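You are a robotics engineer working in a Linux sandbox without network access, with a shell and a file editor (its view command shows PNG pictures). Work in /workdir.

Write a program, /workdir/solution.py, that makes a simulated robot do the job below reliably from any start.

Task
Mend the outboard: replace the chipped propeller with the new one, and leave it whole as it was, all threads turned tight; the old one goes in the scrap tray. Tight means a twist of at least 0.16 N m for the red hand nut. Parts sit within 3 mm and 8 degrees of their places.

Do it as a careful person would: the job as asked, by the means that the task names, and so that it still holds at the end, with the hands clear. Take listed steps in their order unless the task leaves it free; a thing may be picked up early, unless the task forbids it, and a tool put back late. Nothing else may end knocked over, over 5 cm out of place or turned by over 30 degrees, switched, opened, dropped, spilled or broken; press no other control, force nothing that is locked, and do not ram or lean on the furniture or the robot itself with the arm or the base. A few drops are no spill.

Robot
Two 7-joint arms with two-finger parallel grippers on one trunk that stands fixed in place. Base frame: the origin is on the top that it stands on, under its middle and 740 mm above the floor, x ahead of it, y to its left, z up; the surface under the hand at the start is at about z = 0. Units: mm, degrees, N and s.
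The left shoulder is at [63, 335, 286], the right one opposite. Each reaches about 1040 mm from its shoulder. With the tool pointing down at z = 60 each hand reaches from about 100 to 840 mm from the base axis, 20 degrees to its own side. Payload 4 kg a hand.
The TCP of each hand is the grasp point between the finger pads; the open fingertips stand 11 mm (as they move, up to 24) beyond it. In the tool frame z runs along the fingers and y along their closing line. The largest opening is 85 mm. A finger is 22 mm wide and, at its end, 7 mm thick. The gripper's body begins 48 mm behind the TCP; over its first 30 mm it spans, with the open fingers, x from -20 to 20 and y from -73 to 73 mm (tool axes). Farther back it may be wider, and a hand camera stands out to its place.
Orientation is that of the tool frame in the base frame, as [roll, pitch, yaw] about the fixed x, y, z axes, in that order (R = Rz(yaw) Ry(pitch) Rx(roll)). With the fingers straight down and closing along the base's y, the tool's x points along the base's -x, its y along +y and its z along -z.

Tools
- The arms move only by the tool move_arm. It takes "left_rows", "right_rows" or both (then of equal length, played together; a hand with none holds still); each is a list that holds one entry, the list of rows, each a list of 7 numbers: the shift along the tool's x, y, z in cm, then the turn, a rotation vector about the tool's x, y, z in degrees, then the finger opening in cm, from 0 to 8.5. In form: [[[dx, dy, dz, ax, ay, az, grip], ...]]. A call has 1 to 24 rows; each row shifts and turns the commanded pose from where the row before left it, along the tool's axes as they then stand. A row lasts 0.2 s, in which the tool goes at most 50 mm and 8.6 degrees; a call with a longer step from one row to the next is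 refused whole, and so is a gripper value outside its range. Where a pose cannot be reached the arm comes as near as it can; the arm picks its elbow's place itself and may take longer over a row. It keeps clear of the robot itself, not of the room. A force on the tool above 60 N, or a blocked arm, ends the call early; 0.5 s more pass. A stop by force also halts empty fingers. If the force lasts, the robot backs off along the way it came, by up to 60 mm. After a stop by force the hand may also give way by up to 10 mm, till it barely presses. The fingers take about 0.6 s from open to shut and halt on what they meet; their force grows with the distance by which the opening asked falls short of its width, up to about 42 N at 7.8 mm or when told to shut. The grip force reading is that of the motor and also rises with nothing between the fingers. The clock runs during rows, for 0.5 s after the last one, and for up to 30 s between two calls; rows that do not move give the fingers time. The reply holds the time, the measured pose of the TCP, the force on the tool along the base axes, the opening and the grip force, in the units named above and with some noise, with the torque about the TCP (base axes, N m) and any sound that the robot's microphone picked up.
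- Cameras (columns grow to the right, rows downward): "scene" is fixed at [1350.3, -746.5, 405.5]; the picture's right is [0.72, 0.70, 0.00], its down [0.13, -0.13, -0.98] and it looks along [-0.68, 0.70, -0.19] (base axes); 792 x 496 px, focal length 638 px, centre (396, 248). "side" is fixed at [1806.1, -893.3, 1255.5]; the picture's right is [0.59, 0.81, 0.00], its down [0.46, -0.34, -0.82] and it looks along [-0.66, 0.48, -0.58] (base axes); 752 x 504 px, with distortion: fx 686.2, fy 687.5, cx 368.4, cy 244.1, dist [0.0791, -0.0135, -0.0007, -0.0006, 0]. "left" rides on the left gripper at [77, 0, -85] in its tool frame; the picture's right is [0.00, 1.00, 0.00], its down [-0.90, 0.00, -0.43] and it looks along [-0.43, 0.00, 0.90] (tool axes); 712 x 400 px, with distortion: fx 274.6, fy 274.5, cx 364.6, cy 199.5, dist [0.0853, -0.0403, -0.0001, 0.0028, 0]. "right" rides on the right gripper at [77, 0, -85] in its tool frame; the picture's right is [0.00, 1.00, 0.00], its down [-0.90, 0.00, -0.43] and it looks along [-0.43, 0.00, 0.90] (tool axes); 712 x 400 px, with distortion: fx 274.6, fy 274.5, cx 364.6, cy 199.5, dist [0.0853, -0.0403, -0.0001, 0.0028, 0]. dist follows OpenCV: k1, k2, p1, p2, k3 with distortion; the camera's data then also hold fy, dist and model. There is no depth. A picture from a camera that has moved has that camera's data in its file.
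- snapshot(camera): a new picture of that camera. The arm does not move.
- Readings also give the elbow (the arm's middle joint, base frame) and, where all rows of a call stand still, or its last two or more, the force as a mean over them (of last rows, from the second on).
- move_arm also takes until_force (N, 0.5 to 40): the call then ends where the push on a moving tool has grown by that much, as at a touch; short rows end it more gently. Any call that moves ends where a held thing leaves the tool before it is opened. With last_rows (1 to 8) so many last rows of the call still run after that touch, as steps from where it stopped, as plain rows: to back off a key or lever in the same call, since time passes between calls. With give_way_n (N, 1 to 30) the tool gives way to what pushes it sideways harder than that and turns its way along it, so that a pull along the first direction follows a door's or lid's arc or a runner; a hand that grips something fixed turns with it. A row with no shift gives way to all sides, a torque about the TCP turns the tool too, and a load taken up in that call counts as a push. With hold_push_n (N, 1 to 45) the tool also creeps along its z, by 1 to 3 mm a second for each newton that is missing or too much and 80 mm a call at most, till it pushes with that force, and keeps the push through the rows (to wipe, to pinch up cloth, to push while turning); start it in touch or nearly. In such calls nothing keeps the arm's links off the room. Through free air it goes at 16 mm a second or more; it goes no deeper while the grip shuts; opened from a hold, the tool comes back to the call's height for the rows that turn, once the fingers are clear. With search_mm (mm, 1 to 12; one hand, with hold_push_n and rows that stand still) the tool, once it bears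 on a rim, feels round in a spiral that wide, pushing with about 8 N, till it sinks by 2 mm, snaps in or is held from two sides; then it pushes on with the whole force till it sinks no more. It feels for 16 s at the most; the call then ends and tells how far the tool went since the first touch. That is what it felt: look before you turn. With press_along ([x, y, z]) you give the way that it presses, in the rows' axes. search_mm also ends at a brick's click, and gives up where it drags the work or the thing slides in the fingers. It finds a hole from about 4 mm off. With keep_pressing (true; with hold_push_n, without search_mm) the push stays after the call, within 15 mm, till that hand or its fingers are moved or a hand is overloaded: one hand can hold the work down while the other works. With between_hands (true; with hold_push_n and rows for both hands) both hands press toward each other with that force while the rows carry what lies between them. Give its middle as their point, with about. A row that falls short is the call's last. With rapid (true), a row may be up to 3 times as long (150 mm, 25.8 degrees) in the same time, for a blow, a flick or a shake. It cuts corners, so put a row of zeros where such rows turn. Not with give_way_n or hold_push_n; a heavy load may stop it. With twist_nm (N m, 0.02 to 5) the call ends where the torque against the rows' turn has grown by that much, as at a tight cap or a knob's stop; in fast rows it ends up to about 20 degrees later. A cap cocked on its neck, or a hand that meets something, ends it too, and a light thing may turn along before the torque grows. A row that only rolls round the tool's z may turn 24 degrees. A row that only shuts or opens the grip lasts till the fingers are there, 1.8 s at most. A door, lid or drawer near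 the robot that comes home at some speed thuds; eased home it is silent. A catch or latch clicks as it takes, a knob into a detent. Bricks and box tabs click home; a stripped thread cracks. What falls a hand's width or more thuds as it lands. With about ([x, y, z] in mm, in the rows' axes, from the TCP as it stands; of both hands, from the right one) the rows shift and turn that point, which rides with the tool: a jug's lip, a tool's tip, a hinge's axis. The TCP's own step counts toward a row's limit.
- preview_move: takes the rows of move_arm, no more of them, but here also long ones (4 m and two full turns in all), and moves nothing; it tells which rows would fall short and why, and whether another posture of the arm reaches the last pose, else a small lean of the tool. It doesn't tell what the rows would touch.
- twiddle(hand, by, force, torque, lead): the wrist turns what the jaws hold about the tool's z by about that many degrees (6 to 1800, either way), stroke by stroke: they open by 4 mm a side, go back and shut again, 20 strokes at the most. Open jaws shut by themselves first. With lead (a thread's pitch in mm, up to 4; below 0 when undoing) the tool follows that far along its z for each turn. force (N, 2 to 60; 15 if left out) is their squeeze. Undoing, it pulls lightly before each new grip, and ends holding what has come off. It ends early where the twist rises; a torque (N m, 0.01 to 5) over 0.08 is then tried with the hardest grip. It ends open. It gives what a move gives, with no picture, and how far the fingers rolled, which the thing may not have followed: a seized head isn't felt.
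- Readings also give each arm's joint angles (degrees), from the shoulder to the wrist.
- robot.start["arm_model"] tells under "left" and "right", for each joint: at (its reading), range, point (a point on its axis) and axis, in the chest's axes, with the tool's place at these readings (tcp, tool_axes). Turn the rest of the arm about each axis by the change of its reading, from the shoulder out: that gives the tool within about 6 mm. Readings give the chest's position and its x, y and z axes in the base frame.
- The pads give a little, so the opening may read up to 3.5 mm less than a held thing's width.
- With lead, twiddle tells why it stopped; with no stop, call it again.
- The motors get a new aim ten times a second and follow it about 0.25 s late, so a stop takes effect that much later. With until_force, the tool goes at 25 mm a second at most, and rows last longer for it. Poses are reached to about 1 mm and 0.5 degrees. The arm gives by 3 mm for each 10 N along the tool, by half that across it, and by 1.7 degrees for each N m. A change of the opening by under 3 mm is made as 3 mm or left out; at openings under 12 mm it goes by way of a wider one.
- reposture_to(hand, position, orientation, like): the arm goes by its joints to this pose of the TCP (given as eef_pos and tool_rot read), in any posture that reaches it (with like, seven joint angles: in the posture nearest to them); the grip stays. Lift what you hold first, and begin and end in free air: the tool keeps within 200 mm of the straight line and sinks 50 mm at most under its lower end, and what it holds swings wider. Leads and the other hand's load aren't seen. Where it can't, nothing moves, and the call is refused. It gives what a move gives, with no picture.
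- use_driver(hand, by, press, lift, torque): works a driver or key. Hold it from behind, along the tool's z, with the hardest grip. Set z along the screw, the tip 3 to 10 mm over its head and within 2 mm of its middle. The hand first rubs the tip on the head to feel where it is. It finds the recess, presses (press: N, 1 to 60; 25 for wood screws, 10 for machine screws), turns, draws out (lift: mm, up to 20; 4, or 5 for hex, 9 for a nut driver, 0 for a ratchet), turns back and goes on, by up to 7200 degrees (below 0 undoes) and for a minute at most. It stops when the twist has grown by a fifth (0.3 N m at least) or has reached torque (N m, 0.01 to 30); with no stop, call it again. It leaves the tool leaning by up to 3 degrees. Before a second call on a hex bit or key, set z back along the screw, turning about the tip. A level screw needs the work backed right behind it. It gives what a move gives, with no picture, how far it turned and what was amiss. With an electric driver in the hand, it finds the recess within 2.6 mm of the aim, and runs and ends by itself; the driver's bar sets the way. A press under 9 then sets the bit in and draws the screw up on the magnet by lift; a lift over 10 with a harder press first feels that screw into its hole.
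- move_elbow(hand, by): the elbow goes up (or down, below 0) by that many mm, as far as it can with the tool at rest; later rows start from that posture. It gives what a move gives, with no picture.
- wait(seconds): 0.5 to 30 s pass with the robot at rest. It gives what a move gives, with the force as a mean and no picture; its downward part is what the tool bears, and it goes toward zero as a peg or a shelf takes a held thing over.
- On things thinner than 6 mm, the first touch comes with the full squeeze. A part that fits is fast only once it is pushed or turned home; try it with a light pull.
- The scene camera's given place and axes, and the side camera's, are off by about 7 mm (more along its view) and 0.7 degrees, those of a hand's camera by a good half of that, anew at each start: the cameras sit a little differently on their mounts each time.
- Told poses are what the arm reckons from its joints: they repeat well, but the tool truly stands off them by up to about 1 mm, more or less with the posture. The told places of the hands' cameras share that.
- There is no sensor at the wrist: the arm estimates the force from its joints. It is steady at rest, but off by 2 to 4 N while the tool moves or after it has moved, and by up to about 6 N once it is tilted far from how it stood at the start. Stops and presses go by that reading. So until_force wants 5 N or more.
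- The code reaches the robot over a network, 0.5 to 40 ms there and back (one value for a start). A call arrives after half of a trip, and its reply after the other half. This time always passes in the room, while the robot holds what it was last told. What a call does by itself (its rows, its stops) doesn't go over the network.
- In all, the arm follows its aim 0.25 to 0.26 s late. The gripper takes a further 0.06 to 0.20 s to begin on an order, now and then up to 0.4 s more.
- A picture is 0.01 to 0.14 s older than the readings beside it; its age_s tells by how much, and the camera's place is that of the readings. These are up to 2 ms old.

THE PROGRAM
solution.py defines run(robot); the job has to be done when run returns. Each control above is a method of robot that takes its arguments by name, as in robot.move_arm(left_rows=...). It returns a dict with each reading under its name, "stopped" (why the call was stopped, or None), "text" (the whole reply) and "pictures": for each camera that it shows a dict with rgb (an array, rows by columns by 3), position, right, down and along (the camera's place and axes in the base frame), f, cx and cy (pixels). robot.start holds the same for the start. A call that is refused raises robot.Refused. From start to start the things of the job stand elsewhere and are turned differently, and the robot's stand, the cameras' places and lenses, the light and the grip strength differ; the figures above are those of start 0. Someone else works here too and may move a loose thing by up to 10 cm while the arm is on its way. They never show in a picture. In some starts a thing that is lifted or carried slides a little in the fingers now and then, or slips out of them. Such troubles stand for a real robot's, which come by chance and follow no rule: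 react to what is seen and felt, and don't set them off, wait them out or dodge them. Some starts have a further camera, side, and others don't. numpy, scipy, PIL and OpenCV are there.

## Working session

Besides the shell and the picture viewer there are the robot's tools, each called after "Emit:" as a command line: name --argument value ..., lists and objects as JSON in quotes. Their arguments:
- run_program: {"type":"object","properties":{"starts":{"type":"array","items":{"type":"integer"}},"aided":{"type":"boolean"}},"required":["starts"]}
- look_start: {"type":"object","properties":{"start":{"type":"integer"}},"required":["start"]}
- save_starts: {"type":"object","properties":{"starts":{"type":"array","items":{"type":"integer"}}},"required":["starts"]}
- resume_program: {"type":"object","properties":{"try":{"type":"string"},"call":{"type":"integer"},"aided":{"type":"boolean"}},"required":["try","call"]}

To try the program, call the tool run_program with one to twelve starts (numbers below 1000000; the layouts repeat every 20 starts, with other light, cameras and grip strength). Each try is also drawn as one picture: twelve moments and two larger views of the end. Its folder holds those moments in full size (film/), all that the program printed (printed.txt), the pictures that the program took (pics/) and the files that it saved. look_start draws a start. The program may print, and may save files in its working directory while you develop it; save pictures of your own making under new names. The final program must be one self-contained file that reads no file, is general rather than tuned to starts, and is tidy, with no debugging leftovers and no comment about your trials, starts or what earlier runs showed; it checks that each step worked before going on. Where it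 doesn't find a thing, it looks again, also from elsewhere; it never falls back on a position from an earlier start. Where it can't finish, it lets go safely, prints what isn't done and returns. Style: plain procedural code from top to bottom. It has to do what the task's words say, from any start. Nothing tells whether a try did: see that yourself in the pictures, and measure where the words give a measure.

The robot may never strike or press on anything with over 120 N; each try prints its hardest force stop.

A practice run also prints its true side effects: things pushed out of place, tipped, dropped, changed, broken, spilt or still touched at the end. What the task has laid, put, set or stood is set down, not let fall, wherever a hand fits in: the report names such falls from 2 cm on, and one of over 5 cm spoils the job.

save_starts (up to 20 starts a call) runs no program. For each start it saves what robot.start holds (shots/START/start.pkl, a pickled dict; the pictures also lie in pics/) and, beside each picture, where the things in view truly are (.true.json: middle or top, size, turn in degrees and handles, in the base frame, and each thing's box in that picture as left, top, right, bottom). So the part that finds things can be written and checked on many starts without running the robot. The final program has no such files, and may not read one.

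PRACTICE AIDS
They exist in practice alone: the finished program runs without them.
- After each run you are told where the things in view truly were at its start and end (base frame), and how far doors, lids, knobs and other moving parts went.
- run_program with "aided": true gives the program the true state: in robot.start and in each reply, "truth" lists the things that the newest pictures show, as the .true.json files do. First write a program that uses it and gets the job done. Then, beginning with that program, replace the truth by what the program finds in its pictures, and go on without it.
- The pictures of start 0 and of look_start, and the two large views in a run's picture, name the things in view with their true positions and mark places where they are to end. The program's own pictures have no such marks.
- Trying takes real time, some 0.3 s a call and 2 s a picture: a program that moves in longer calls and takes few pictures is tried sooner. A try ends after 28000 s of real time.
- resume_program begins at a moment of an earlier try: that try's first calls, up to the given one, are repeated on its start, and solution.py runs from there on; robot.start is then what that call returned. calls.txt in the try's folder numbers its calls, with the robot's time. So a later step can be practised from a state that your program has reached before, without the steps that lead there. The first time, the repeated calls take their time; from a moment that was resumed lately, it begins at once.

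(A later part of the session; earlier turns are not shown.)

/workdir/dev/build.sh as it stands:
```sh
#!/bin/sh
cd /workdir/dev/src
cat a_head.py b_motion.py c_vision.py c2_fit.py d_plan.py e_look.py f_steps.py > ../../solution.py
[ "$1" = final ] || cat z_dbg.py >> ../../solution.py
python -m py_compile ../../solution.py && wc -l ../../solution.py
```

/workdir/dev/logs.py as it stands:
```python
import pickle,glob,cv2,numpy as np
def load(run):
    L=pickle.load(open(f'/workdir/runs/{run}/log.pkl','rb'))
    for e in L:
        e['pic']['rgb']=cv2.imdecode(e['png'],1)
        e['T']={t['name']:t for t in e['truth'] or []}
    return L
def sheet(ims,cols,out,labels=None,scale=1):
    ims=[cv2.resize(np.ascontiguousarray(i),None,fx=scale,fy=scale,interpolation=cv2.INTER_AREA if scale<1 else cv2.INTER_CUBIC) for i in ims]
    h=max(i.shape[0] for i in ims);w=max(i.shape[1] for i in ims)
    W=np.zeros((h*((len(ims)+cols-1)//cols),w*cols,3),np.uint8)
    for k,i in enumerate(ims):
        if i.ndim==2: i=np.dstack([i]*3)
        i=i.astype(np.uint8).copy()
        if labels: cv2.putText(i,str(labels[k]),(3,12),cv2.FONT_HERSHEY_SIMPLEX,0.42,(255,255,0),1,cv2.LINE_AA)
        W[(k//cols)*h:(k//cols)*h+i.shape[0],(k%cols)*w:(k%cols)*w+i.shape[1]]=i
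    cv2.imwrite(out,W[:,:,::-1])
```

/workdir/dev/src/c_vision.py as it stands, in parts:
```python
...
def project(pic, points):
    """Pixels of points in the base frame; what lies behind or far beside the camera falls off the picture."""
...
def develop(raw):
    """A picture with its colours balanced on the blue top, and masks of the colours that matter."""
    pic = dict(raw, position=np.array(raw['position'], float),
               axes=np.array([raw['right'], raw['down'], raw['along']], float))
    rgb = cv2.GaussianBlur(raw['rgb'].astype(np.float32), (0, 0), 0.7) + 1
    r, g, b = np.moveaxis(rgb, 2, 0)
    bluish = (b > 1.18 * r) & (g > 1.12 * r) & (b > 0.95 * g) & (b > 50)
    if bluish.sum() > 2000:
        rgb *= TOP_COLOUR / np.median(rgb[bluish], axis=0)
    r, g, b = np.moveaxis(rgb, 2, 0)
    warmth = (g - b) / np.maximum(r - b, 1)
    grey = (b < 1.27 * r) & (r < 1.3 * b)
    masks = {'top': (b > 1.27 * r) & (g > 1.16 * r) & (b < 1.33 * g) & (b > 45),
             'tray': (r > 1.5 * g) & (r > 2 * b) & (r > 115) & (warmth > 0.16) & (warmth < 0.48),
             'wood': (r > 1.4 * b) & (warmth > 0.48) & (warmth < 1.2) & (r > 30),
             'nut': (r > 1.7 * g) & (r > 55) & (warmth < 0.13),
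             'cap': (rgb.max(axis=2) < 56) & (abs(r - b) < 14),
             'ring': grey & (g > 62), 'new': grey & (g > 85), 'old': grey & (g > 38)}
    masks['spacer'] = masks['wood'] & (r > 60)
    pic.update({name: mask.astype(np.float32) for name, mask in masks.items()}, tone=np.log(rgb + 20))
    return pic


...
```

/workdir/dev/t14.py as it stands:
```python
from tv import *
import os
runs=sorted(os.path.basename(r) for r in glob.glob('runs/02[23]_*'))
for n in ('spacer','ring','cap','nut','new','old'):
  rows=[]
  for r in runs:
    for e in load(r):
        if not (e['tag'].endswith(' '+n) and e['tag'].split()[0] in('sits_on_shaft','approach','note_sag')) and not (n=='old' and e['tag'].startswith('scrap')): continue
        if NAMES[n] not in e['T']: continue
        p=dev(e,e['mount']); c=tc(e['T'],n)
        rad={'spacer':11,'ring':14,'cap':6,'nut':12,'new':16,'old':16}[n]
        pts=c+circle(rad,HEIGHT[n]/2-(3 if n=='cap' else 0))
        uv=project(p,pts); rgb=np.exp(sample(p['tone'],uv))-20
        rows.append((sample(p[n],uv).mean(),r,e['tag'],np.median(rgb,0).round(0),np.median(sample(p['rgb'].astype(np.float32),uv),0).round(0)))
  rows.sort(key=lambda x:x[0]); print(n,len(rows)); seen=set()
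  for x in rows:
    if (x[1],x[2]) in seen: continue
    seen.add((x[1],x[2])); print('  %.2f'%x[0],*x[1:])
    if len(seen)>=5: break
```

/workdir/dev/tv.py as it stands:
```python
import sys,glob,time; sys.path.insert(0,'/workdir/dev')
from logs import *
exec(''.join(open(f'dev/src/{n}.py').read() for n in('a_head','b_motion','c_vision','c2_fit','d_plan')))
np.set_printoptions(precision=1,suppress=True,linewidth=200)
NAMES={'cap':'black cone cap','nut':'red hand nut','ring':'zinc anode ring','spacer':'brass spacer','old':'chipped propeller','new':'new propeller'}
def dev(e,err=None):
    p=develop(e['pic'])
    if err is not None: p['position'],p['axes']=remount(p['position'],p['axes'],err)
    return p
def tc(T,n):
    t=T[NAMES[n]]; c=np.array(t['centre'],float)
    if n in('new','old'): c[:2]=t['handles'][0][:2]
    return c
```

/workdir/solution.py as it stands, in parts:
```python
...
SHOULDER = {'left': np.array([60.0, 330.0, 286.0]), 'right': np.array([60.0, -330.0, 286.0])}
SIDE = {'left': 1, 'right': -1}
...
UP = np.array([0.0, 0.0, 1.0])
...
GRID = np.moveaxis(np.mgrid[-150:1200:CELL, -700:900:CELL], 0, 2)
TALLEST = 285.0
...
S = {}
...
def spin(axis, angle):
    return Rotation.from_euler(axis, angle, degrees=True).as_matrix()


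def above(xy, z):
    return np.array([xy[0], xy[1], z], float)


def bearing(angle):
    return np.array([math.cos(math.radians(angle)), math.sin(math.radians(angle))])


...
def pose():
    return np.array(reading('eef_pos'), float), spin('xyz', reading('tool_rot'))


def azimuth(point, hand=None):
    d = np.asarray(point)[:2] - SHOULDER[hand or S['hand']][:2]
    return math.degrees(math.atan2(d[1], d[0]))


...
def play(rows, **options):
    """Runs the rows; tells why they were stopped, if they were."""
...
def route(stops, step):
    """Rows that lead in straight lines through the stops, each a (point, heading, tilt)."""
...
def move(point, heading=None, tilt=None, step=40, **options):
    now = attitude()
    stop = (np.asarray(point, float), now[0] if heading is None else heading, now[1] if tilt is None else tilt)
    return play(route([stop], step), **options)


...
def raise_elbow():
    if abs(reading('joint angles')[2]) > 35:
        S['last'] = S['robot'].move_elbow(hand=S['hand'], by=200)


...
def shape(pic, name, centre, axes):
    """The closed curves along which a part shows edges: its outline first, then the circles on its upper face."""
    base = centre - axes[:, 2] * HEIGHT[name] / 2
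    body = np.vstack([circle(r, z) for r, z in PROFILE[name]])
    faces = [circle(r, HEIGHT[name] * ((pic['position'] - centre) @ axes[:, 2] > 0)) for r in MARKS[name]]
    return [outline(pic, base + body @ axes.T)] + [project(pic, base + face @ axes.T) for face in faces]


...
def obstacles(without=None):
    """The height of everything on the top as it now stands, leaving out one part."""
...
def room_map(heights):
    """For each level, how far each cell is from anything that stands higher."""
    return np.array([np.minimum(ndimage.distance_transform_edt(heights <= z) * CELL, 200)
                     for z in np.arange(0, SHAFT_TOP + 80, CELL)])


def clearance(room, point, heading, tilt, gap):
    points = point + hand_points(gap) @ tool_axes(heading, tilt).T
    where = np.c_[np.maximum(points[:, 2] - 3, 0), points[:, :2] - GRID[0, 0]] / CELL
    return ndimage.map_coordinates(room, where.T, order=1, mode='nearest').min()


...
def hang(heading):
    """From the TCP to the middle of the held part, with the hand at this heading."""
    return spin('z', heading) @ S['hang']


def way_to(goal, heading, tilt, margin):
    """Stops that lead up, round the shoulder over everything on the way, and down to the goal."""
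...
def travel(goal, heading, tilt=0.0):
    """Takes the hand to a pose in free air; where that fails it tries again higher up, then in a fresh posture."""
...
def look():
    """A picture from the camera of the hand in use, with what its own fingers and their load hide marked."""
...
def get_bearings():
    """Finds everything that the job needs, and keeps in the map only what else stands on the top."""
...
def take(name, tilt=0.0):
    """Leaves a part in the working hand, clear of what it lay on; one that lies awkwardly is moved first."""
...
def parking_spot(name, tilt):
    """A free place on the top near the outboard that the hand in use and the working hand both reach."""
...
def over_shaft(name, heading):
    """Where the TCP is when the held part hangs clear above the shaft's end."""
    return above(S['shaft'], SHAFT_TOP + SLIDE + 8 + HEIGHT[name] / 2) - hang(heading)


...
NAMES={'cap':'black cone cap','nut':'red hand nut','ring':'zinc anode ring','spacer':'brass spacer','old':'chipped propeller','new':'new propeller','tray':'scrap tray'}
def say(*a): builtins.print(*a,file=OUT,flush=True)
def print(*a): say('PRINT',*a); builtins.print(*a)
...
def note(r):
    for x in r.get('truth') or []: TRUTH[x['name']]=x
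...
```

```bash
cd /workdir; echo $PYTHONPATH; python dev/t14.py
```

```text
spacer 79
  0.00 022_start23 approach spacer [28. 28. 28.] [24. 23. 23.]
  0.21 023_start39 sits_on_shaft spacer [155. 168. 117.] [255. 254. 159.]
  0.75 023_start33 approach spacer [211. 217. 137.] [255. 254. 150.]
  0.81 022_start28 sits_on_shaft spacer [126. 102.  39.] [153. 134.  49.]
  0.82 023_start33 sits_on_shaft spacer [190. 181. 109.] [255. 236. 132.]
ring 57
  1.00 022_start0 approach ring [145. 146. 152.] [184. 183. 188.]
  1.00 022_start0 sits_on_shaft ring [138. 138. 140.] [163. 162. 167.]
  1.00 022_start20 approach ring [144. 146. 153.] [206. 202. 188.]
  1.00 022_start20 sits_on_shaft ring [136. 137. 143.] [170. 168. 157.]
  1.00 022_start21 approach ring [152. 154. 158.] [189. 191. 190.]
cap 63
  0.60 022_start29 approach cap [52. 51. 52.] [51. 49. 47.]
  0.68 023_start32 sits_on_shaft cap [50. 50. 52.] [56. 59. 60.]
  0.70 023_start37 sits_on_shaft cap [47. 49. 51.] [46. 46. 46.]
  0.76 022_start0 sits_on_shaft cap [50. 49. 51.] [59. 59. 62.]
  0.76 023_start22 sits_on_shaft cap [49. 49. 50.] [48. 48. 47.]
nut 58
  0.21 023_start32 approach nut [ 85. 101. 105.] [ 97. 118. 126.]
  0.91 023_start33 sits_on_shaft nut [146.  71.  68.] [212. 100.  88.]
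  0.92 023_start34 sits_on_shaft nut [148.  63.  60.] [180.  73.  66.]
  0.93 023_start32 sits_on_shaft nut [162.  66.  60.] [179.  76.  69.]
  0.95 022_start21 sits_on_shaft nut [152.  60.  56.] [184.  72.  64.]
new 61
  0.96 022_start26 sits_on_shaft new [138. 137. 138.] [186. 181. 179.]
  0.97 023_start39 sits_on_shaft new [146. 159. 163.] [255. 254. 237.]
  0.97 022_start28 sits_on_shaft new [166. 162. 162.] [198. 206. 202.]
  0.97 023_start32 sits_on_shaft new [183. 177. 172.] [208. 210. 204.]
  0.98 022_start27 sits_on_shaft new [166. 164. 163.] [217. 203. 186.]
old 77
  0.91 022_start26 scrap old [44. 46. 50.] [60. 60. 63.]
  0.92 023_start32 scrap old [51. 51. 54.] [58. 60. 63.]
  0.93 023_start35 scrap old [50. 51. 52.] [73. 70. 67.]
  0.93 023_start36 scrap old [53. 54. 58.] [71. 72. 74.]
  0.96 022_start25 scrap old [51. 53. 55.] [70. 66. 62.]
```

```bash
cd /workdir; python - <<'E'
import re
p='dev/src/c_vision.py'; s=open(p).read()
s=s.replace("""             'cap': (rgb.max(axis=2) < 56) & (abs(r - b) < 14),
             'ring': grey & (g > 62), 'new': grey & (g > 85), 'old': grey & (g > 38)}
    masks['spacer'] = masks['wood'] & (r > 60)
""","""             'cap': (rgb.max(axis=2) < 64) & (abs(r - b) < 14),
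             'spacer': (np.minimum(r, g) > 1.22 * b) & (r > 60) & (r < 1.6 * g) & (g < 1.1 * r) | glare,
             'ring': grey & (g > 62) | glare, 'new': grey & (g > 85) | glare, 'old': grey & (g > 38)}
""")
s=s.replace("""    grey = (b < 1.27 * r) & (r < 1.3 * b)
""","""    grey = (b < 1.27 * r) & (r < 1.3 * b)
    glare = raw['rgb'][..., :2].min(axis=2) > 245
""")
open(p,'w').write(s)
E
python dev/t14.py | head -12
cat > dev/src/x5.py <<'E'


import random
def truth_of(name):
    for cam in ('scene',S['hand']):
        S['robot'].r.snapshot(camera=cam) and None
    return TRUTH.get(NAMES[name])
def drop_view(name): return look()
def drop_far(name): return look()
def drop_test(name):
    take(name, 0.0)
    if name=='old':
        goal=above(S['tray'][0],110); heading=azimuth(goal)
        if np.linalg.norm(goal[:2]-SHOULDER[S['hand']][:2])>640: goal[:2]=SHOULDER[S['hand']][:2]+640*bearing(heading)
        out=True
    elif name=='new':
        heading=S['work']; goal=over_shaft(name,heading); out=True
    else:
        place,heading=parking_spot(name,0); goal=place['at']-hang(heading)+110*UP
        out=random.random()<0.5
        if not out:
            travel(goal,heading); move(goal-80*UP); heading=S['work']; goal=over_shaft(name,heading)
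    raise_elbow()
    rows=route(way_to(goal,heading,0,12),40)
    p,axes=pose(); P=[]
    for r in rows:
        p=p+axes@np.array(r[:3])*10; axes=axes@Rotation.from_rotvec(r[3:6],degrees=True).as_matrix(); P.append(p)
    ok=[k for k in range(1,len(rows)) if np.linalg.norm(P[k][:2]-S['shaft'])>25 and P[k][2]>120] or [len(rows)-1]
    k=random.choice(ok)
    if k>20: play(rows[:k-10]); rows=rows[k-10:]; P=P[k-10:]; k=10
    S['grip'][S['hand']]=85
    play(rows[:k]+[r[:6]+[8.5] for r in rows[k:k+2]])
    S['held']=None; S['places'][name]=None
    S['last']=S['robot'].wait(seconds=4)
    TRUTH.pop(NAMES[name],None)
    move(pose()[0]+55*UP); drop_far(name)
    for cam in ('scene','left','right'):
        if NAMES[name] not in TRUTH: note(S['robot'].r.snapshot(camera=cam))
    t=TRUTH.get(NAMES[name])
    if t:
        c=np.array(t['centre'],float); rel=(c[:2]-S['shaft'])@spin('z',S['stand_yaw'])[:2,:2]
        say('DROP',name,'out' if out else 'back','from',np.round(P[k]).tolist(),'d_shaft %.0f'%np.linalg.norm(P[k][:2]-S['shaft']),'to',c.tolist(),'flew %.0f'%np.linalg.norm((c-P[k])[:2]),'rel',rel.round().tolist(),'tilt',t['tilt'],'yaw',t['yaw'])
        hub=SHOULDER[S['hand']][:2]
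        if c[2]>-20:
          over = hub + np.clip(np.linalg.norm(c[:2] - hub), 260, 600) * bearing(azimuth(c))
          S['places'][name]={'at':c,'yaw':None}
          for turn in (90,0,-90):
            room = room_map(obstacles()); heading = azimuth(over) + turn
            z = next((z for z in range(100, 360, 20) if clearance(room, above(over, z), heading, 0, 85) > 25), 360)
            travel(above(over, z), heading); drop_view(name)
    else: say('DROP',name,'unseen')
def _run(robot):
    S.clear()
    S.update(robot=robot, last=robot.start, hand='right', held=None, heard=[], places={},
             grip={hand: 85.0 for hand in SIDE}, mount={hand: np.zeros(6) for hand in SIDE},
             heights=np.full(GRID.shape[:2], TALLEST))
    get_bearings()
    for name in ('cap','nut','ring','spacer','old','new'):
        try: drop_test(name)
        except Lost: say('DROP',name,'natural'); S['held']=None; S['places'][name]=None; move(pose()[0]+55*UP)
        except Stuck as e: say('DROP',name,'stuck',e); break
E
sh dev/build.sh; cat dev/src/x5.py >> solution.py; python - <<'E'
import sys; sys.path.insert(0,'/workdir/dev')
from logs import *
L=load('023_start38'); print(L[-1]['T']['black cone cap']); print(L[-1]['T']['new propeller'])
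E
```

```text
spacer 79
  0.00 022_start23 approach spacer [28. 28. 28.] [24. 23. 23.]
  0.81 022_start28 sits_on_shaft spacer [126. 102.  39.] [153. 134.  49.]
  0.82 023_start22 sits_on_shaft spacer [133. 102.  35.] [130.  99.  32.]
  0.83 023_start39 sits_on_shaft spacer [164. 175. 117.] [255. 250. 151.]
  0.83 022_start20 sits_on_shaft spacer [182. 152.  78.] [209. 170.  80.]
ring 57
  1.00 022_start0 approach ring [145. 146. 152.] [184. 183. 188.]
  1.00 022_start0 sits_on_shaft ring [138. 138. 140.] [163. 162. 167.]
  1.00 022_start20 approach ring [144. 146. 153.] [206. 202. 188.]
  1.00 022_start20 sits_on_shaft ring [136. 137. 143.] [170. 168. 157.]
  1.00 022_start21 approach ring [152. 154. 158.] [189. 191. 190.]
1204 ../../solution.py
{'name': 'black cone cap', 'centre': [399.0, 182.0, 28.0], 'size': [28.0, 28.0, 30.0], 'yaw': 140.0, 'tilt': 90, 'foot_top_z': [8.0, 48.0]}
{'name': 'new propeller', 'centre': [339.0, 140.0, 144.0], 'size': [150.0, 140.0, 52.0], 'yaw': 29.0, 'tilt': 0, 'foot_top_z': [118.0, 170.0], 'handles': [[329.0, 150.0, 162.0]]}
```

Emit:
run_program --starts '[40,41,42,43,44,45,46,47,49,50,53,54]' --aided true

```text
start 40: the program ran to its end; ended at 378 s after 188 calls; force stops 0; side effects: prop worn was dropped, not set down; prop spacer was dropped, not set down; prop new was dropped, not set down; prop anode was dropped, not set down; picture: runs/024_start40/film.png
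truly, at the start (base frame, mm): new propeller middle [406.0, -156.0, 26.0], turned 26.0 degrees; brass spacer middle [550.0, 30.0, 176.0], turned 0.0 degrees; zinc anode ring middle [550.0, 30.0, 188.0], turned 0.0 degrees; red hand nut middle [550.0, 30.0, 201.0], turned 0.0 degrees; black cone cap middle [550.0, 30.0, 225.0], turned 0.0 degrees; chipped propeller middle [554.0, 16.0, 144.0], turned 0.0 degrees; scrap tray top [825.0, -54.0, 4.0], turned -31.0 degrees
truly, at the end (base frame, mm): new propeller middle [503.0, -82.0, 27.0], turned 26.0 degrees; brass spacer middle [328.0, -9.0, 6.0], turned 29.0 degrees; zinc anode ring middle [641.0, -241.0, 6.0], turned 94.0 degrees; red hand nut middle [374.0, 54.0, 8.0], turned 165.0 degrees; black cone cap middle [384.0, 98.0, 13.0], turned -60.0 degrees; chipped propeller middle [583.0, -156.0, 26.0], turned -32.0 degrees; scrap tray top [836.0, -55.0, 4.0], turned -28.0 degrees; scrap tray middle [836.0, -55.0, 15.0], turned -28.0 degrees; peg basket middle [190.0, -230.0, 20.0], turned -9.0 degrees; gear oil bottle middle [370.0, 410.0, 96.0], turned 0.0 degrees; marine grease tub middle [250.0, 390.0, 40.0], turned 0.0 degrees

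start 41: the program ran to its end; ended at 303 s after 164 calls; force stops 0; side effects: prop worn was dropped, not set down; prop new was dropped, not set down; prop anode was dropped, not set down; prop spacer was dropped, not set down; picture: runs/024_start41/film.png
truly, at the start (base frame, mm): new propeller middle [501.0, 402.0, 26.0], turned 45.0 degrees; brass spacer middle [330.0, 150.0, 176.0], turned -90.0 degrees; zinc anode ring middle [330.0, 150.0, 188.0], turned -90.0 degrees; red hand nut middle [330.0, 150.0, 201.0], turned -90.0 degrees; black cone cap middle [330.0, 150.0, 225.0], turned -90.0 degrees; chipped propeller middle [316.0, 146.0, 144.0], turned -90.0 degrees; scrap tray top [300.0, -108.0, 4.0], turned -83.0 degrees; leaflet middle [649.0, -117.0, 133.0], turned -88.0 degrees; scrap tray middle [300.0, -108.0, 15.0], turned -83.0 degrees
truly, at the end (base frame, mm):

start 42: the program ran to its end; ended at 373 s after 190 calls; force stops 0; side effects: prop worn was dropped, not set down; picture: runs/024_start42/film.png
truly, at the start (base frame, mm): new propeller middle [408.0, -108.0, 26.0], turned -79.0 degrees; brass spacer middle [600.0, -20.0, 176.0], turned 0.0 degrees; zinc anode ring middle [600.0, -20.0, 188.0], turned 0.0 degrees; red hand nut middle [600.0, -20.0, 201.0], turned 0.0 degrees; black cone cap middle [600.0, -20.0, 225.0], turned 0.0 degrees; chipped propeller middle [604.0, -34.0, 144.0], turned 0.0 degrees; scrap tray top [848.0, -92.0, 4.0], turned -6.0 degrees; gear oil bottle middle [420.0, 360.0, 96.0], turned 0.0 degrees
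truly, at the end (base frame, mm): new propeller middle [443.0, -128.0, 26.0], turned -65.0 degrees; brass spacer middle [538.0, -210.0, 15.0], turned 12.0 degrees; zinc anode ring middle [546.0, -130.0, 6.0], turned 23.0 degrees; red hand nut middle [395.0, 81.0, 8.0], turned -57.0 degrees; black cone cap middle [316.0, 278.0, 15.0], turned -179.0 degrees; chipped propeller middle [675.0, -171.0, 31.0], turned -7.0 degrees; scrap tray top [855.0, -92.0, 4.0], turned -5.0 degrees; peg basket middle [240.0, -280.0, 20.0], turned -9.0 degrees; gear oil bottle middle [420.0, 360.0, 96.0], turned 0.0 degrees; scrap tray middle [855.0, -92.0, 15.0], turned -5.0 degrees; marine grease tub middle [300.0, 340.0, 40.0], turned 0.0 degrees

start 43: the program ran to its end; ended at 367 s after 180 calls; force stops 0; side effects: prop worn was dropped, not set down; prop new was dropped, not set down; prop anode was dropped, not set down; prop spacer was dropped, not set down; picture: runs/024_start43/film.png
truly, at the start (base frame, mm): new propeller middle [204.0, 96.0, 26.0], turned 25.0 degrees; brass spacer middle [550.0, 30.0, 176.0], turned 0.0 degrees; zinc anode ring middle [550.0, 30.0, 188.0], turned 0.0 degrees; red hand nut middle [550.0, 30.0, 201.0], turned 0.0 degrees; black cone cap middle [550.0, 30.0, 225.0], turned 0.0 degrees; chipped propeller middle [554.0, 16.0, 144.0], turned 0.0 degrees; scrap tray top [832.0, 30.0, 4.0], turned -5.0 degrees; gear oil bottle middle [370.0, 410.0, 96.0], turned 0.0 degrees
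truly, at the end (base frame, mm): new propeller middle [168.0, 238.0, 26.0], turned 2.0 degrees; brass spacer middle [402.0, -126.0, 6.0], turned -14.0 degrees; zinc anode ring middle [497.0, -29.0, 20.0], turned -6.0 degrees; red hand nut middle [358.0, 134.0, 8.0], turned -77.0 degrees; black cone cap middle [319.0, -31.0, 13.0], turned -52.0 degrees; chipped propeller middle [623.0, -90.0, 26.0], turned -93.0 degrees; scrap tray top [832.0, 30.0, 4.0], turned -5.0 degrees; marine grease tub middle [250.0, 390.0, 40.0], turned 0.0 degrees; gear oil bottle middle [370.0, 410.0, 96.0], turned 0.0 degrees

start 44: the program ran to its end; ended at 381 s after 183 calls; force stops 0; side effects: prop worn was dropped, not set down; prop spacer was dropped, not set down; prop anode was dropped, not set down; prop new was dropped, not set down; picture: runs/024_start44/film.png
truly, at the start (base frame, mm): new propeller middle [247.0, 571.0, 26.0], turned -144.0 degrees; brass spacer middle [230.0, 250.0, 176.0], turned -90.0 degrees; zinc anode ring middle [230.0, 250.0, 188.0], turned -90.0 degrees; red hand nut middle [230.0, 250.0, 201.0], turned -90.0 degrees; black cone cap middle [230.0, 250.0, 225.0], turned -90.0 degrees; chipped propeller middle [216.0, 246.0, 144.0], turned -90.0 degrees; scrap tray top [231.0, 9.0, 4.0], turned -94.0 degrees; leaflet middle [545.0, -116.0, 133.0], turned -86.0 degrees
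truly, at the end (base frame, mm): new propeller middle [323.0, 486.0, 26.0], turned -137.0 degrees; brass spacer middle [398.0, 396.0, 6.0], turned -61.0 degrees; zinc anode ring middle [450.0, 415.0, 6.0], turned -63.0 degrees; red hand nut middle [360.0, 360.0, 8.0], turned -174.0 degrees; black cone cap middle [291.0, 353.0, 14.0], turned 121.0 degrees; chipped propeller middle [249.0, 38.0, 30.0], turned -111.0 degrees; scrap tray top [233.0, 13.0, 4.0], turned -94.0 degrees; marine grease tub middle [590.0, 550.0, 40.0], turned -90.0 degrees; gear oil bottle middle [610.0, 430.0, 96.0], turned -90.0 degrees; peg basket middle [-30.0, 610.0, 20.0], turned -99.0 degrees

start 45: the program ran to its end; ended at 337 s after 171 calls; force stops 0; side effects: prop worn was dropped, not set down; prop anode was dropped, not set down; prop spacer was dropped, not set down; prop new was dropped, not set down; picture: runs/024_start45/film.png
truly, at the start (base frame, mm): new propeller middle [340.0, -63.0, 26.0], turned -108.0 degrees; brass spacer middle [550.0, -70.0, 176.0], turned 0.0 degrees; zinc anode ring middle [550.0, -70.0, 188.0], turned 0.0 degrees; red hand nut middle [550.0, -70.0, 201.0], turned 0.0 degrees; black cone cap middle [550.0, -70.0, 225.0], turned 0.0 degrees; chipped propeller middle [554.0, -84.0, 144.0], turned 0.0 degrees; scrap tray top [868.0, -115.0, 4.0], turned 32.0 degrees; gear oil bottle middle [370.0, 310.0, 96.0], turned 0.0 degrees; marine grease tub middle [250.0, 290.0, 40.0], turned 0.0 degrees
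truly, at the end (base frame, mm): new propeller middle [420.0, -134.0, 27.0], turned -87.0 degrees; brass spacer middle [395.0, -182.0, 15.0], turned 92.0 degrees; zinc anode ring middle [780.0, -253.0, 6.0], turned 131.0 degrees; red hand nut middle [630.0, -208.0, 8.0], turned 56.0 degrees; black cone cap middle [416.0, -206.0, 15.0], turned -3.0 degrees; chipped propeller middle [777.0, -344.0, 26.0], turned 85.0 degrees; scrap tray top [898.0, -105.0, 4.0], turned 24.0 degrees; peg basket middle [190.0, -330.0, 20.0], turned -9.0 degrees; gear oil bottle middle [370.0, 310.0, 96.0], turned 0.0 degrees

start 46: the program ran to its end; ended at 306 s after 171 calls; force stops 0; side effects: prop worn was dropped, not set down; picture: runs/024_start46/film.png
truly, at the start (base frame, mm): new propeller middle [250.0, -63.0, 26.0], turned -46.0 degrees; brass spacer middle [600.0, -70.0, 176.0], turned 0.0 degrees; zinc anode ring middle [600.0, -70.0, 188.0], turned 0.0 degrees; red hand nut middle [600.0, -70.0, 201.0], turned 0.0 degrees; black cone cap middle [600.0, -70.0, 225.0], turned 0.0 degrees; chipped propeller middle [604.0, -84.0, 144.0], turned 0.0 degrees; scrap tray top [912.0, -170.0, 4.0], turned -1.0 degrees; gear oil bottle middle [420.0, 310.0, 96.0], turned 0.0 degrees; marine grease tub middle [300.0, 290.0, 40.0], turned 0.0 degrees
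truly, at the end (base frame, mm):

start 47: the program ran to its end; ended at 375 s after 176 calls; force stops 0; side effects: prop worn was dropped, not set down; picture: runs/024_start47/film.png
truly, at the start (base frame, mm): new propeller middle [405.0, -59.0, 26.0], turned -166.0 degrees; brass spacer middle [600.0, -20.0, 176.0], turned 0.0 degrees; zinc anode ring middle [600.0, -20.0, 188.0], turned 0.0 degrees; red hand nut middle [600.0, -20.0, 201.0], turned 0.0 degrees; black cone cap middle [600.0, -20.0, 225.0], turned 0.0 degrees; chipped propeller middle [604.0, -34.0, 144.0], turned 0.0 degrees; scrap tray top [880.0, -99.0, 4.0], turned 20.0 degrees; gear oil bottle middle [420.0, 360.0, 96.0], turned 0.0 degrees
truly, at the end (base frame, mm): new propeller middle [413.0, 43.0, 26.0], turned -179.0 degrees; brass spacer middle [290.0, 235.0, 6.0], turned 172.0 degrees; zinc anode ring middle [486.0, -207.0, 6.0], turned 0.0 degrees; red hand nut middle [467.0, -299.0, 8.0], turned 23.0 degrees; black cone cap middle [341.0, 266.0, 13.0], turned 27.0 degrees; chipped propeller middle [684.0, -190.0, 26.0], turned -26.0 degrees; scrap tray top [880.0, -99.0, 4.0], turned 20.0 degrees; gear oil bottle middle [420.0, 360.0, 96.0], turned 0.0 degrees; marine grease tub middle [300.0, 340.0, 40.0], turned 0.0 degrees; peg basket middle [240.0, -280.0, 20.0], turned -9.0 degrees

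start 49: the program ran to its end; ended at 368 s after 186 calls; force stops 0; side effects: prop worn was dropped, not set down; picture: runs/024_start49/film.png
truly, at the start (base frame, mm): new propeller middle [436.0, 431.0, 26.0], turned 56.0 degrees; brass spacer middle [330.0, 150.0, 176.0], turned -90.0 degrees; zinc anode ring middle [330.0, 150.0, 188.0], turned -90.0 degrees; red hand nut middle [330.0, 150.0, 201.0], turned -90.0 degrees; black cone cap middle [330.0, 150.0, 225.0], turned -90.0 degrees; chipped propeller middle [316.0, 146.0, 144.0], turned -90.0 degrees; scrap tray top [339.0, -80.0, 4.0], turned -87.0 degrees; leaflet middle [597.0, -166.0, 133.0], turned -87.0 degrees; scrap tray middle [339.0, -80.0, 15.0], turned -87.0 degrees
truly, at the end (base frame, mm): new propeller middle [603.0, 499.0, 26.0], turned 161.0 degrees; brass spacer middle [128.0, -109.0, 6.0], turned -66.0 degrees; zinc anode ring middle [371.0, 334.0, 6.0], turned 118.0 degrees; red hand nut middle [528.0, 326.0, 8.0], turned -142.0 degrees; black cone cap middle [441.0, 305.0, 13.0], turned 178.0 degrees; chipped propeller middle [329.0, -74.0, 30.0], turned -114.0 degrees; scrap tray top [339.0, -80.0, 4.0], turned -87.0 degrees; marine grease tub middle [691.0, 449.0, 40.0], turned -90.0 degrees; gear oil bottle middle [710.0, 330.0, 96.0], turned -90.0 degrees

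start 50: the program ran to its end; ended at 308 s after 173 calls; force stops 0; side effects: prop worn was dropped, not set down; prop anode was dropped, not set down; prop new was dropped, not set down; prop spacer was dropped, not set down; picture: runs/024_start50/film.png
truly, at the start (base frame, mm): new propeller middle [316.0, 321.0, 26.0], turned 178.0 degrees; brass spacer middle [280.0, 100.0, 176.0], turned -90.0 degrees; zinc anode ring middle [280.0, 100.0, 188.0], turned -90.0 degrees; red hand nut middle [280.0, 100.0, 201.0], turned -90.0 degrees; black cone cap middle [280.0, 100.0, 225.0], turned -90.0 degrees; chipped propeller middle [266.0, 96.0, 144.0], turned -90.0 degrees; scrap tray top [280.0, -163.0, 4.0], turned -101.0 degrees; leaflet middle [595.0, -170.0, 133.0], turned -97.0 degrees; scrap tray middle [280.0, -163.0, 15.0], turned -101.0 degrees
truly, at the end (base frame, mm):

start 53: the program ran to its end; ended at 379 s after 190 calls; force stops 0; side effects: prop worn was dropped, not set down; picture: runs/024_start53/film.png
truly, at the start (base frame, mm): new propeller middle [381.0, 467.0, 26.0], turned 107.0 degrees; brass spacer middle [330.0, 250.0, 176.0], turned -90.0 degrees; zinc anode ring middle [330.0, 250.0, 188.0], turned -90.0 degrees; red hand nut middle [330.0, 250.0, 201.0], turned -90.0 degrees; black cone cap middle [330.0, 250.0, 225.0], turned -90.0 degrees; chipped propeller middle [316.0, 246.0, 144.0], turned -90.0 degrees; scrap tray top [221.0, -40.0, 4.0], turned -74.0 degrees; leaflet middle [620.0, -54.0, 133.0], turned -97.0 degrees
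truly, at the end (base frame, mm): new propeller middle [405.0, 433.0, 26.0], turned 111.0 degrees; brass spacer middle [382.0, 135.0, 6.0], turned -50.0 degrees; zinc anode ring middle [540.0, 432.0, 6.0], turned -63.0 degrees; red hand nut middle [415.0, 94.0, 8.0], turned 144.0 degrees; black cone cap middle [302.0, 148.0, 15.0], turned -52.0 degrees; chipped propeller middle [258.0, 58.0, 36.0], turned -157.0 degrees; scrap tray top [221.0, -40.0, 4.0], turned -74.0 degrees; gear oil bottle middle [710.0, 430.0, 96.0], turned -90.0 degrees; marine grease tub middle [690.0, 550.0, 40.0], turned -90.0 degrees; peg basket middle [70.0, 610.0, 20.0], turned -99.0 degrees

start 54: the program ran to its end; ended at 369 s after 180 calls; force stops 0; side effects: prop worn was dropped, not set down; picture: runs/024_start54/film.png
truly, at the start (base frame, mm): new propeller middle [308.0, 479.0, 26.0], turned -96.0 degrees; brass spacer middle [330.0, 250.0, 176.0], turned -90.0 degrees; zinc anode ring middle [330.0, 250.0, 188.0], turned -90.0 degrees; red hand nut middle [330.0, 250.0, 201.0], turned -90.0 degrees; black cone cap middle [330.0, 250.0, 225.0], turned -90.0 degrees; chipped propeller middle [316.0, 246.0, 144.0], turned -90.0 degrees; scrap tray top [254.0, -75.0, 4.0], turned -112.0 degrees; leaflet middle [559.0, -127.0, 133.0], turned -89.0 degrees
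truly, at the end (base frame, mm): new propeller middle [308.0, 480.0, 26.0], turned -91.0 degrees; brass spacer middle [476.0, 459.0, 6.0], turned -57.0 degrees; zinc anode ring middle [419.0, 369.0, 6.0], turned -64.0 degrees; red hand nut middle [372.0, 687.0, 8.0], turned -106.0 degrees; black cone cap middle [460.0, 666.0, 13.0], turned -57.0 degrees; chipped propeller middle [294.0, -59.0, 30.0], turned -104.0 degrees; scrap tray top [257.0, -74.0, 4.0], turned -113.0 degrees; peg basket middle [70.0, 610.0, 20.0], turned -99.0 degrees; marine grease tub middle [690.0, 550.0, 40.0], turned -90.0 degrees; gear oil bottle middle [710.0, 430.0, 96.0], turned -90.0 degrees
```

```bash
cd /workdir; for r in runs/024_start*; do grep -h "^DROP" $r/log.txt | sed "s/^DROP/${r##*start}/"; done | sort -k2,2 -s | sed 's/\.0\b//g; s/, /,/g' | awk '{print $1,$2,$3,"z"substr($5,match($5,/,[0-9]+\]/)+1),"ds",$7,$9,"flew",$11,$13,"t"$15}' | tr -d '][' | column -t | cut -c1-90
```

```text
bash: column: command not found
```

```bash
cd /workdir; for r in runs/024_start*; do grep -h "^DROP" $r/log.txt | sed "s/^DROP/${r##*start}/"; done | sort -k2,2 -s | sed 's/\.0\b//g; s/, /,/g' | awk '{print $1,$2,$3,"z"substr($5,match($5,/,[0-9]+\]/)+1),"ds"$7,$9,"flew"$11,"rel"$13,"t"$15}' | tr -d ']['
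```

```text
40 cap out z136 ds220 384,98,13 flew87 rel-164,71 t111
41 cap out z266 ds63 345,327,13 flew117 rel-177,14 t108
42 cap back z266 ds153 316,278,15 flew268 rel-284,298 t0
43 cap out z187 ds162 319,-31,13 flew98 rel-231,-61 t108
44 cap back z267 ds30 291,353,14 flew94 rel-103,60 t136
45 cap out z154 ds201 416,-206,15 flew11 rel-134,-135 t0
46 cap back z267 ds75 323,-415,13 flew370 rel-277,-345 t108
47 cap back z214 ds223 366,151,13 flew78 rel-234,171 t108
49 cap out z233 ds228 441,305,13 flew68 rel-154,111 t111
50 cap back z266 ds31 439,298,13 flew227 rel-198,160 t108
53 cap back z267 ds140 374,113,15 flew26 rel136,45 t0
54 cap out z178 ds245 460,666,13 flew216 rel-417,130 t108
40 new out z302 ds107 503,-82,27 flew33 rel-48,-111 t3
41 new unseen z ds  flew rel t
42 new out z179 ds199 443,-128,26 flew35 rel-157,-108 t0
43 new out z301 ds364 168,238,26 flew134 rel-382,208 t180
44 new out z302 ds222 323,486,26 flew36 rel-236,92 t0
45 new out z302 ds118 420,-134,27 flew77 rel-130,-63 t6
46 new unseen z ds  flew rel t
47 new out z301 ds178 413,43,26 flew111 rel-187,63 t0
49 new out z302 ds298 603,499,26 flew194 rel-348,273 t180
50 new unseen z ds  flew rel t
53 new out z180 ds213 405,433,26 flew45 rel-184,76 t0
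54 new out z284 ds231 308,480,26 flew13 rel-231,-22 t0
40 nut out z174 ds176 374,54,8 flew17 rel-175,28 t180
41 nut unseen z ds  flew rel t
42 nut out z142 ds224 395,81,8 flew6 rel-205,101 t0
43 nut back z267 ds224 358,134,8 flew9 rel-192,104 t0
44 nut out z152 ds239 362,451,8 flew2 rel-201,131 t0
45 nut unseen z ds  flew rel t
46 nut unseen z ds  flew rel t
47 nut back z267 ds153 467,-299,8 flew156 rel-133,-279 t180
49 nut out z137 ds269 528,326,8 flew5 rel-175,198 t0
50 nut unseen z ds  flew rel t
53 nut back z267 ds176 415,94,8 flew14 rel155,86 t0
54 nut back z267 ds116 372,687,8 flew364 rel-438,42 t180
40 old out z199 ds181 555,-153,26 flew114 rel2,-183 t0
41 old unseen z ds  flew rel t
42 old out z279 ds145 675,-171,31 flew26 rel75,-151 t16
43 old out z166 ds124 623,-90,26 flew36 rel73,-120 t0
44 old out z286 ds152 249,38,30 flew63 rel212,18 t0
45 old out z302 ds91 777,-344,26 flew270 rel227,-273 t180
46 old unseen z ds  flew rel t
47 old out z206 ds156 684,-190,26 flew34 rel84,-170 t0
49 old out z159 ds226 329,-74,30 flew12 rel225,-1 t0
50 old unseen z ds  flew rel t
53 old out z238 ds185 258,58,36 flew41 rel191,-71 t17
54 old out z145 ds273 294,-59,30 flew38 rel308,-36 t0
40 ring out z265 ds71 641,-241,6 flew216 rel87,-272 t0
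41 ring unseen z ds  flew rel t
42 ring back z266 ds194 546,-130,6 flew75 rel-54,-110 t180
43 ring out z266 ds71 497,-29,20 flew8 rel-53,-59 t0
44 ring back z213 ds278 450,415,6 flew5 rel-165,219 t0
45 ring out z265 ds55 777,-252,6 flew238 rel227,-181 t0
46 ring unseen z ds  flew rel t
47 ring back z143 ds219 486,-207,6 flew5 rel-114,-187 t0
49 ring out z265 ds59 371,334,6 flew128 rel-183,41 t0
50 ring unseen z ds  flew rel t
53 ring back z248 ds270 540,432,6 flew10 rel-183,211 t0
54 ring natural z ds  flew rel t
40 spacer back z266 ds233 328,-9,6 flew8 rel-222,-35 t0
41 spacer unseen z ds  flew rel t
42 spacer back z179 ds215 538,-210,15 flew21 rel-62,-190 t90
43 spacer out z143 ds212 402,-126,6 flew5 rel-148,-156 t0
44 spacer out z208 ds239 398,396,6 flew24 rel-146,167 t0
45 spacer natural z ds  flew rel t
46 spacer unseen z ds  flew rel t
47 spacer back z266 ds129 405,29,15 flew88 rel-195,49 t90
49 spacer back z144 ds286 128,-109,6 flew43 rel260,-202 t0
50 spacer unseen z ds  flew rel t
53 spacer back z267 ds122 382,135,6 flew4 rel114,53 t0
54 spacer back z266 ds245 476,459,6 flew10 rel-210,146 t0
```

```bash
cd /workdir; cat > dev/t15.py <<'E'
from tv import *
ims=[];lab=[]
def crop(e,n,half):
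    p=dev(e,e['mount']); c=np.array(e['T'][NAMES[n]]['centre'],float) if NAMES[n] in e['T'] else None
    if c is None: return
    u,v=project(p,c); w=int(half*p['f']/np.linalg.norm(c-p['position']))
    im=cv2.getRectSubPix(p['rgb'],(2*w,2*w),(float(u),float(v))); ims.append(cv2.resize(im,(230,230),interpolation=cv2.INTER_CUBIC)); lab.append(f"{n} t{e['T'][NAMES[n]]['tilt']}")
for r,n,h in [(40,'nut',35),(42,'nut',35),(47,'nut',35),(49,'nut',35),(42,'ring',35),(44,'ring',35),(43,'new',100),(44,'new',100),(49,'new',100),(45,'new',100),(40,'cap',35),(44,'cap',35),(42,'spacer',35),(42,'old',100),(53,'old',100),(53,'cap',60)]:
    E=[e for e in load(f'024_start{r}') if e['tag']=='drop_view '+n]
    k=len(ims)
    for e in E: crop(e,n,h)
    while len(ims)<k+3: ims.append(np.zeros((230,230,3),np.uint8)); lab.append('')
sheet(ims,6,'dev/m.png',lab)
E
python dev/t15.py
```

```text
(no output)
```

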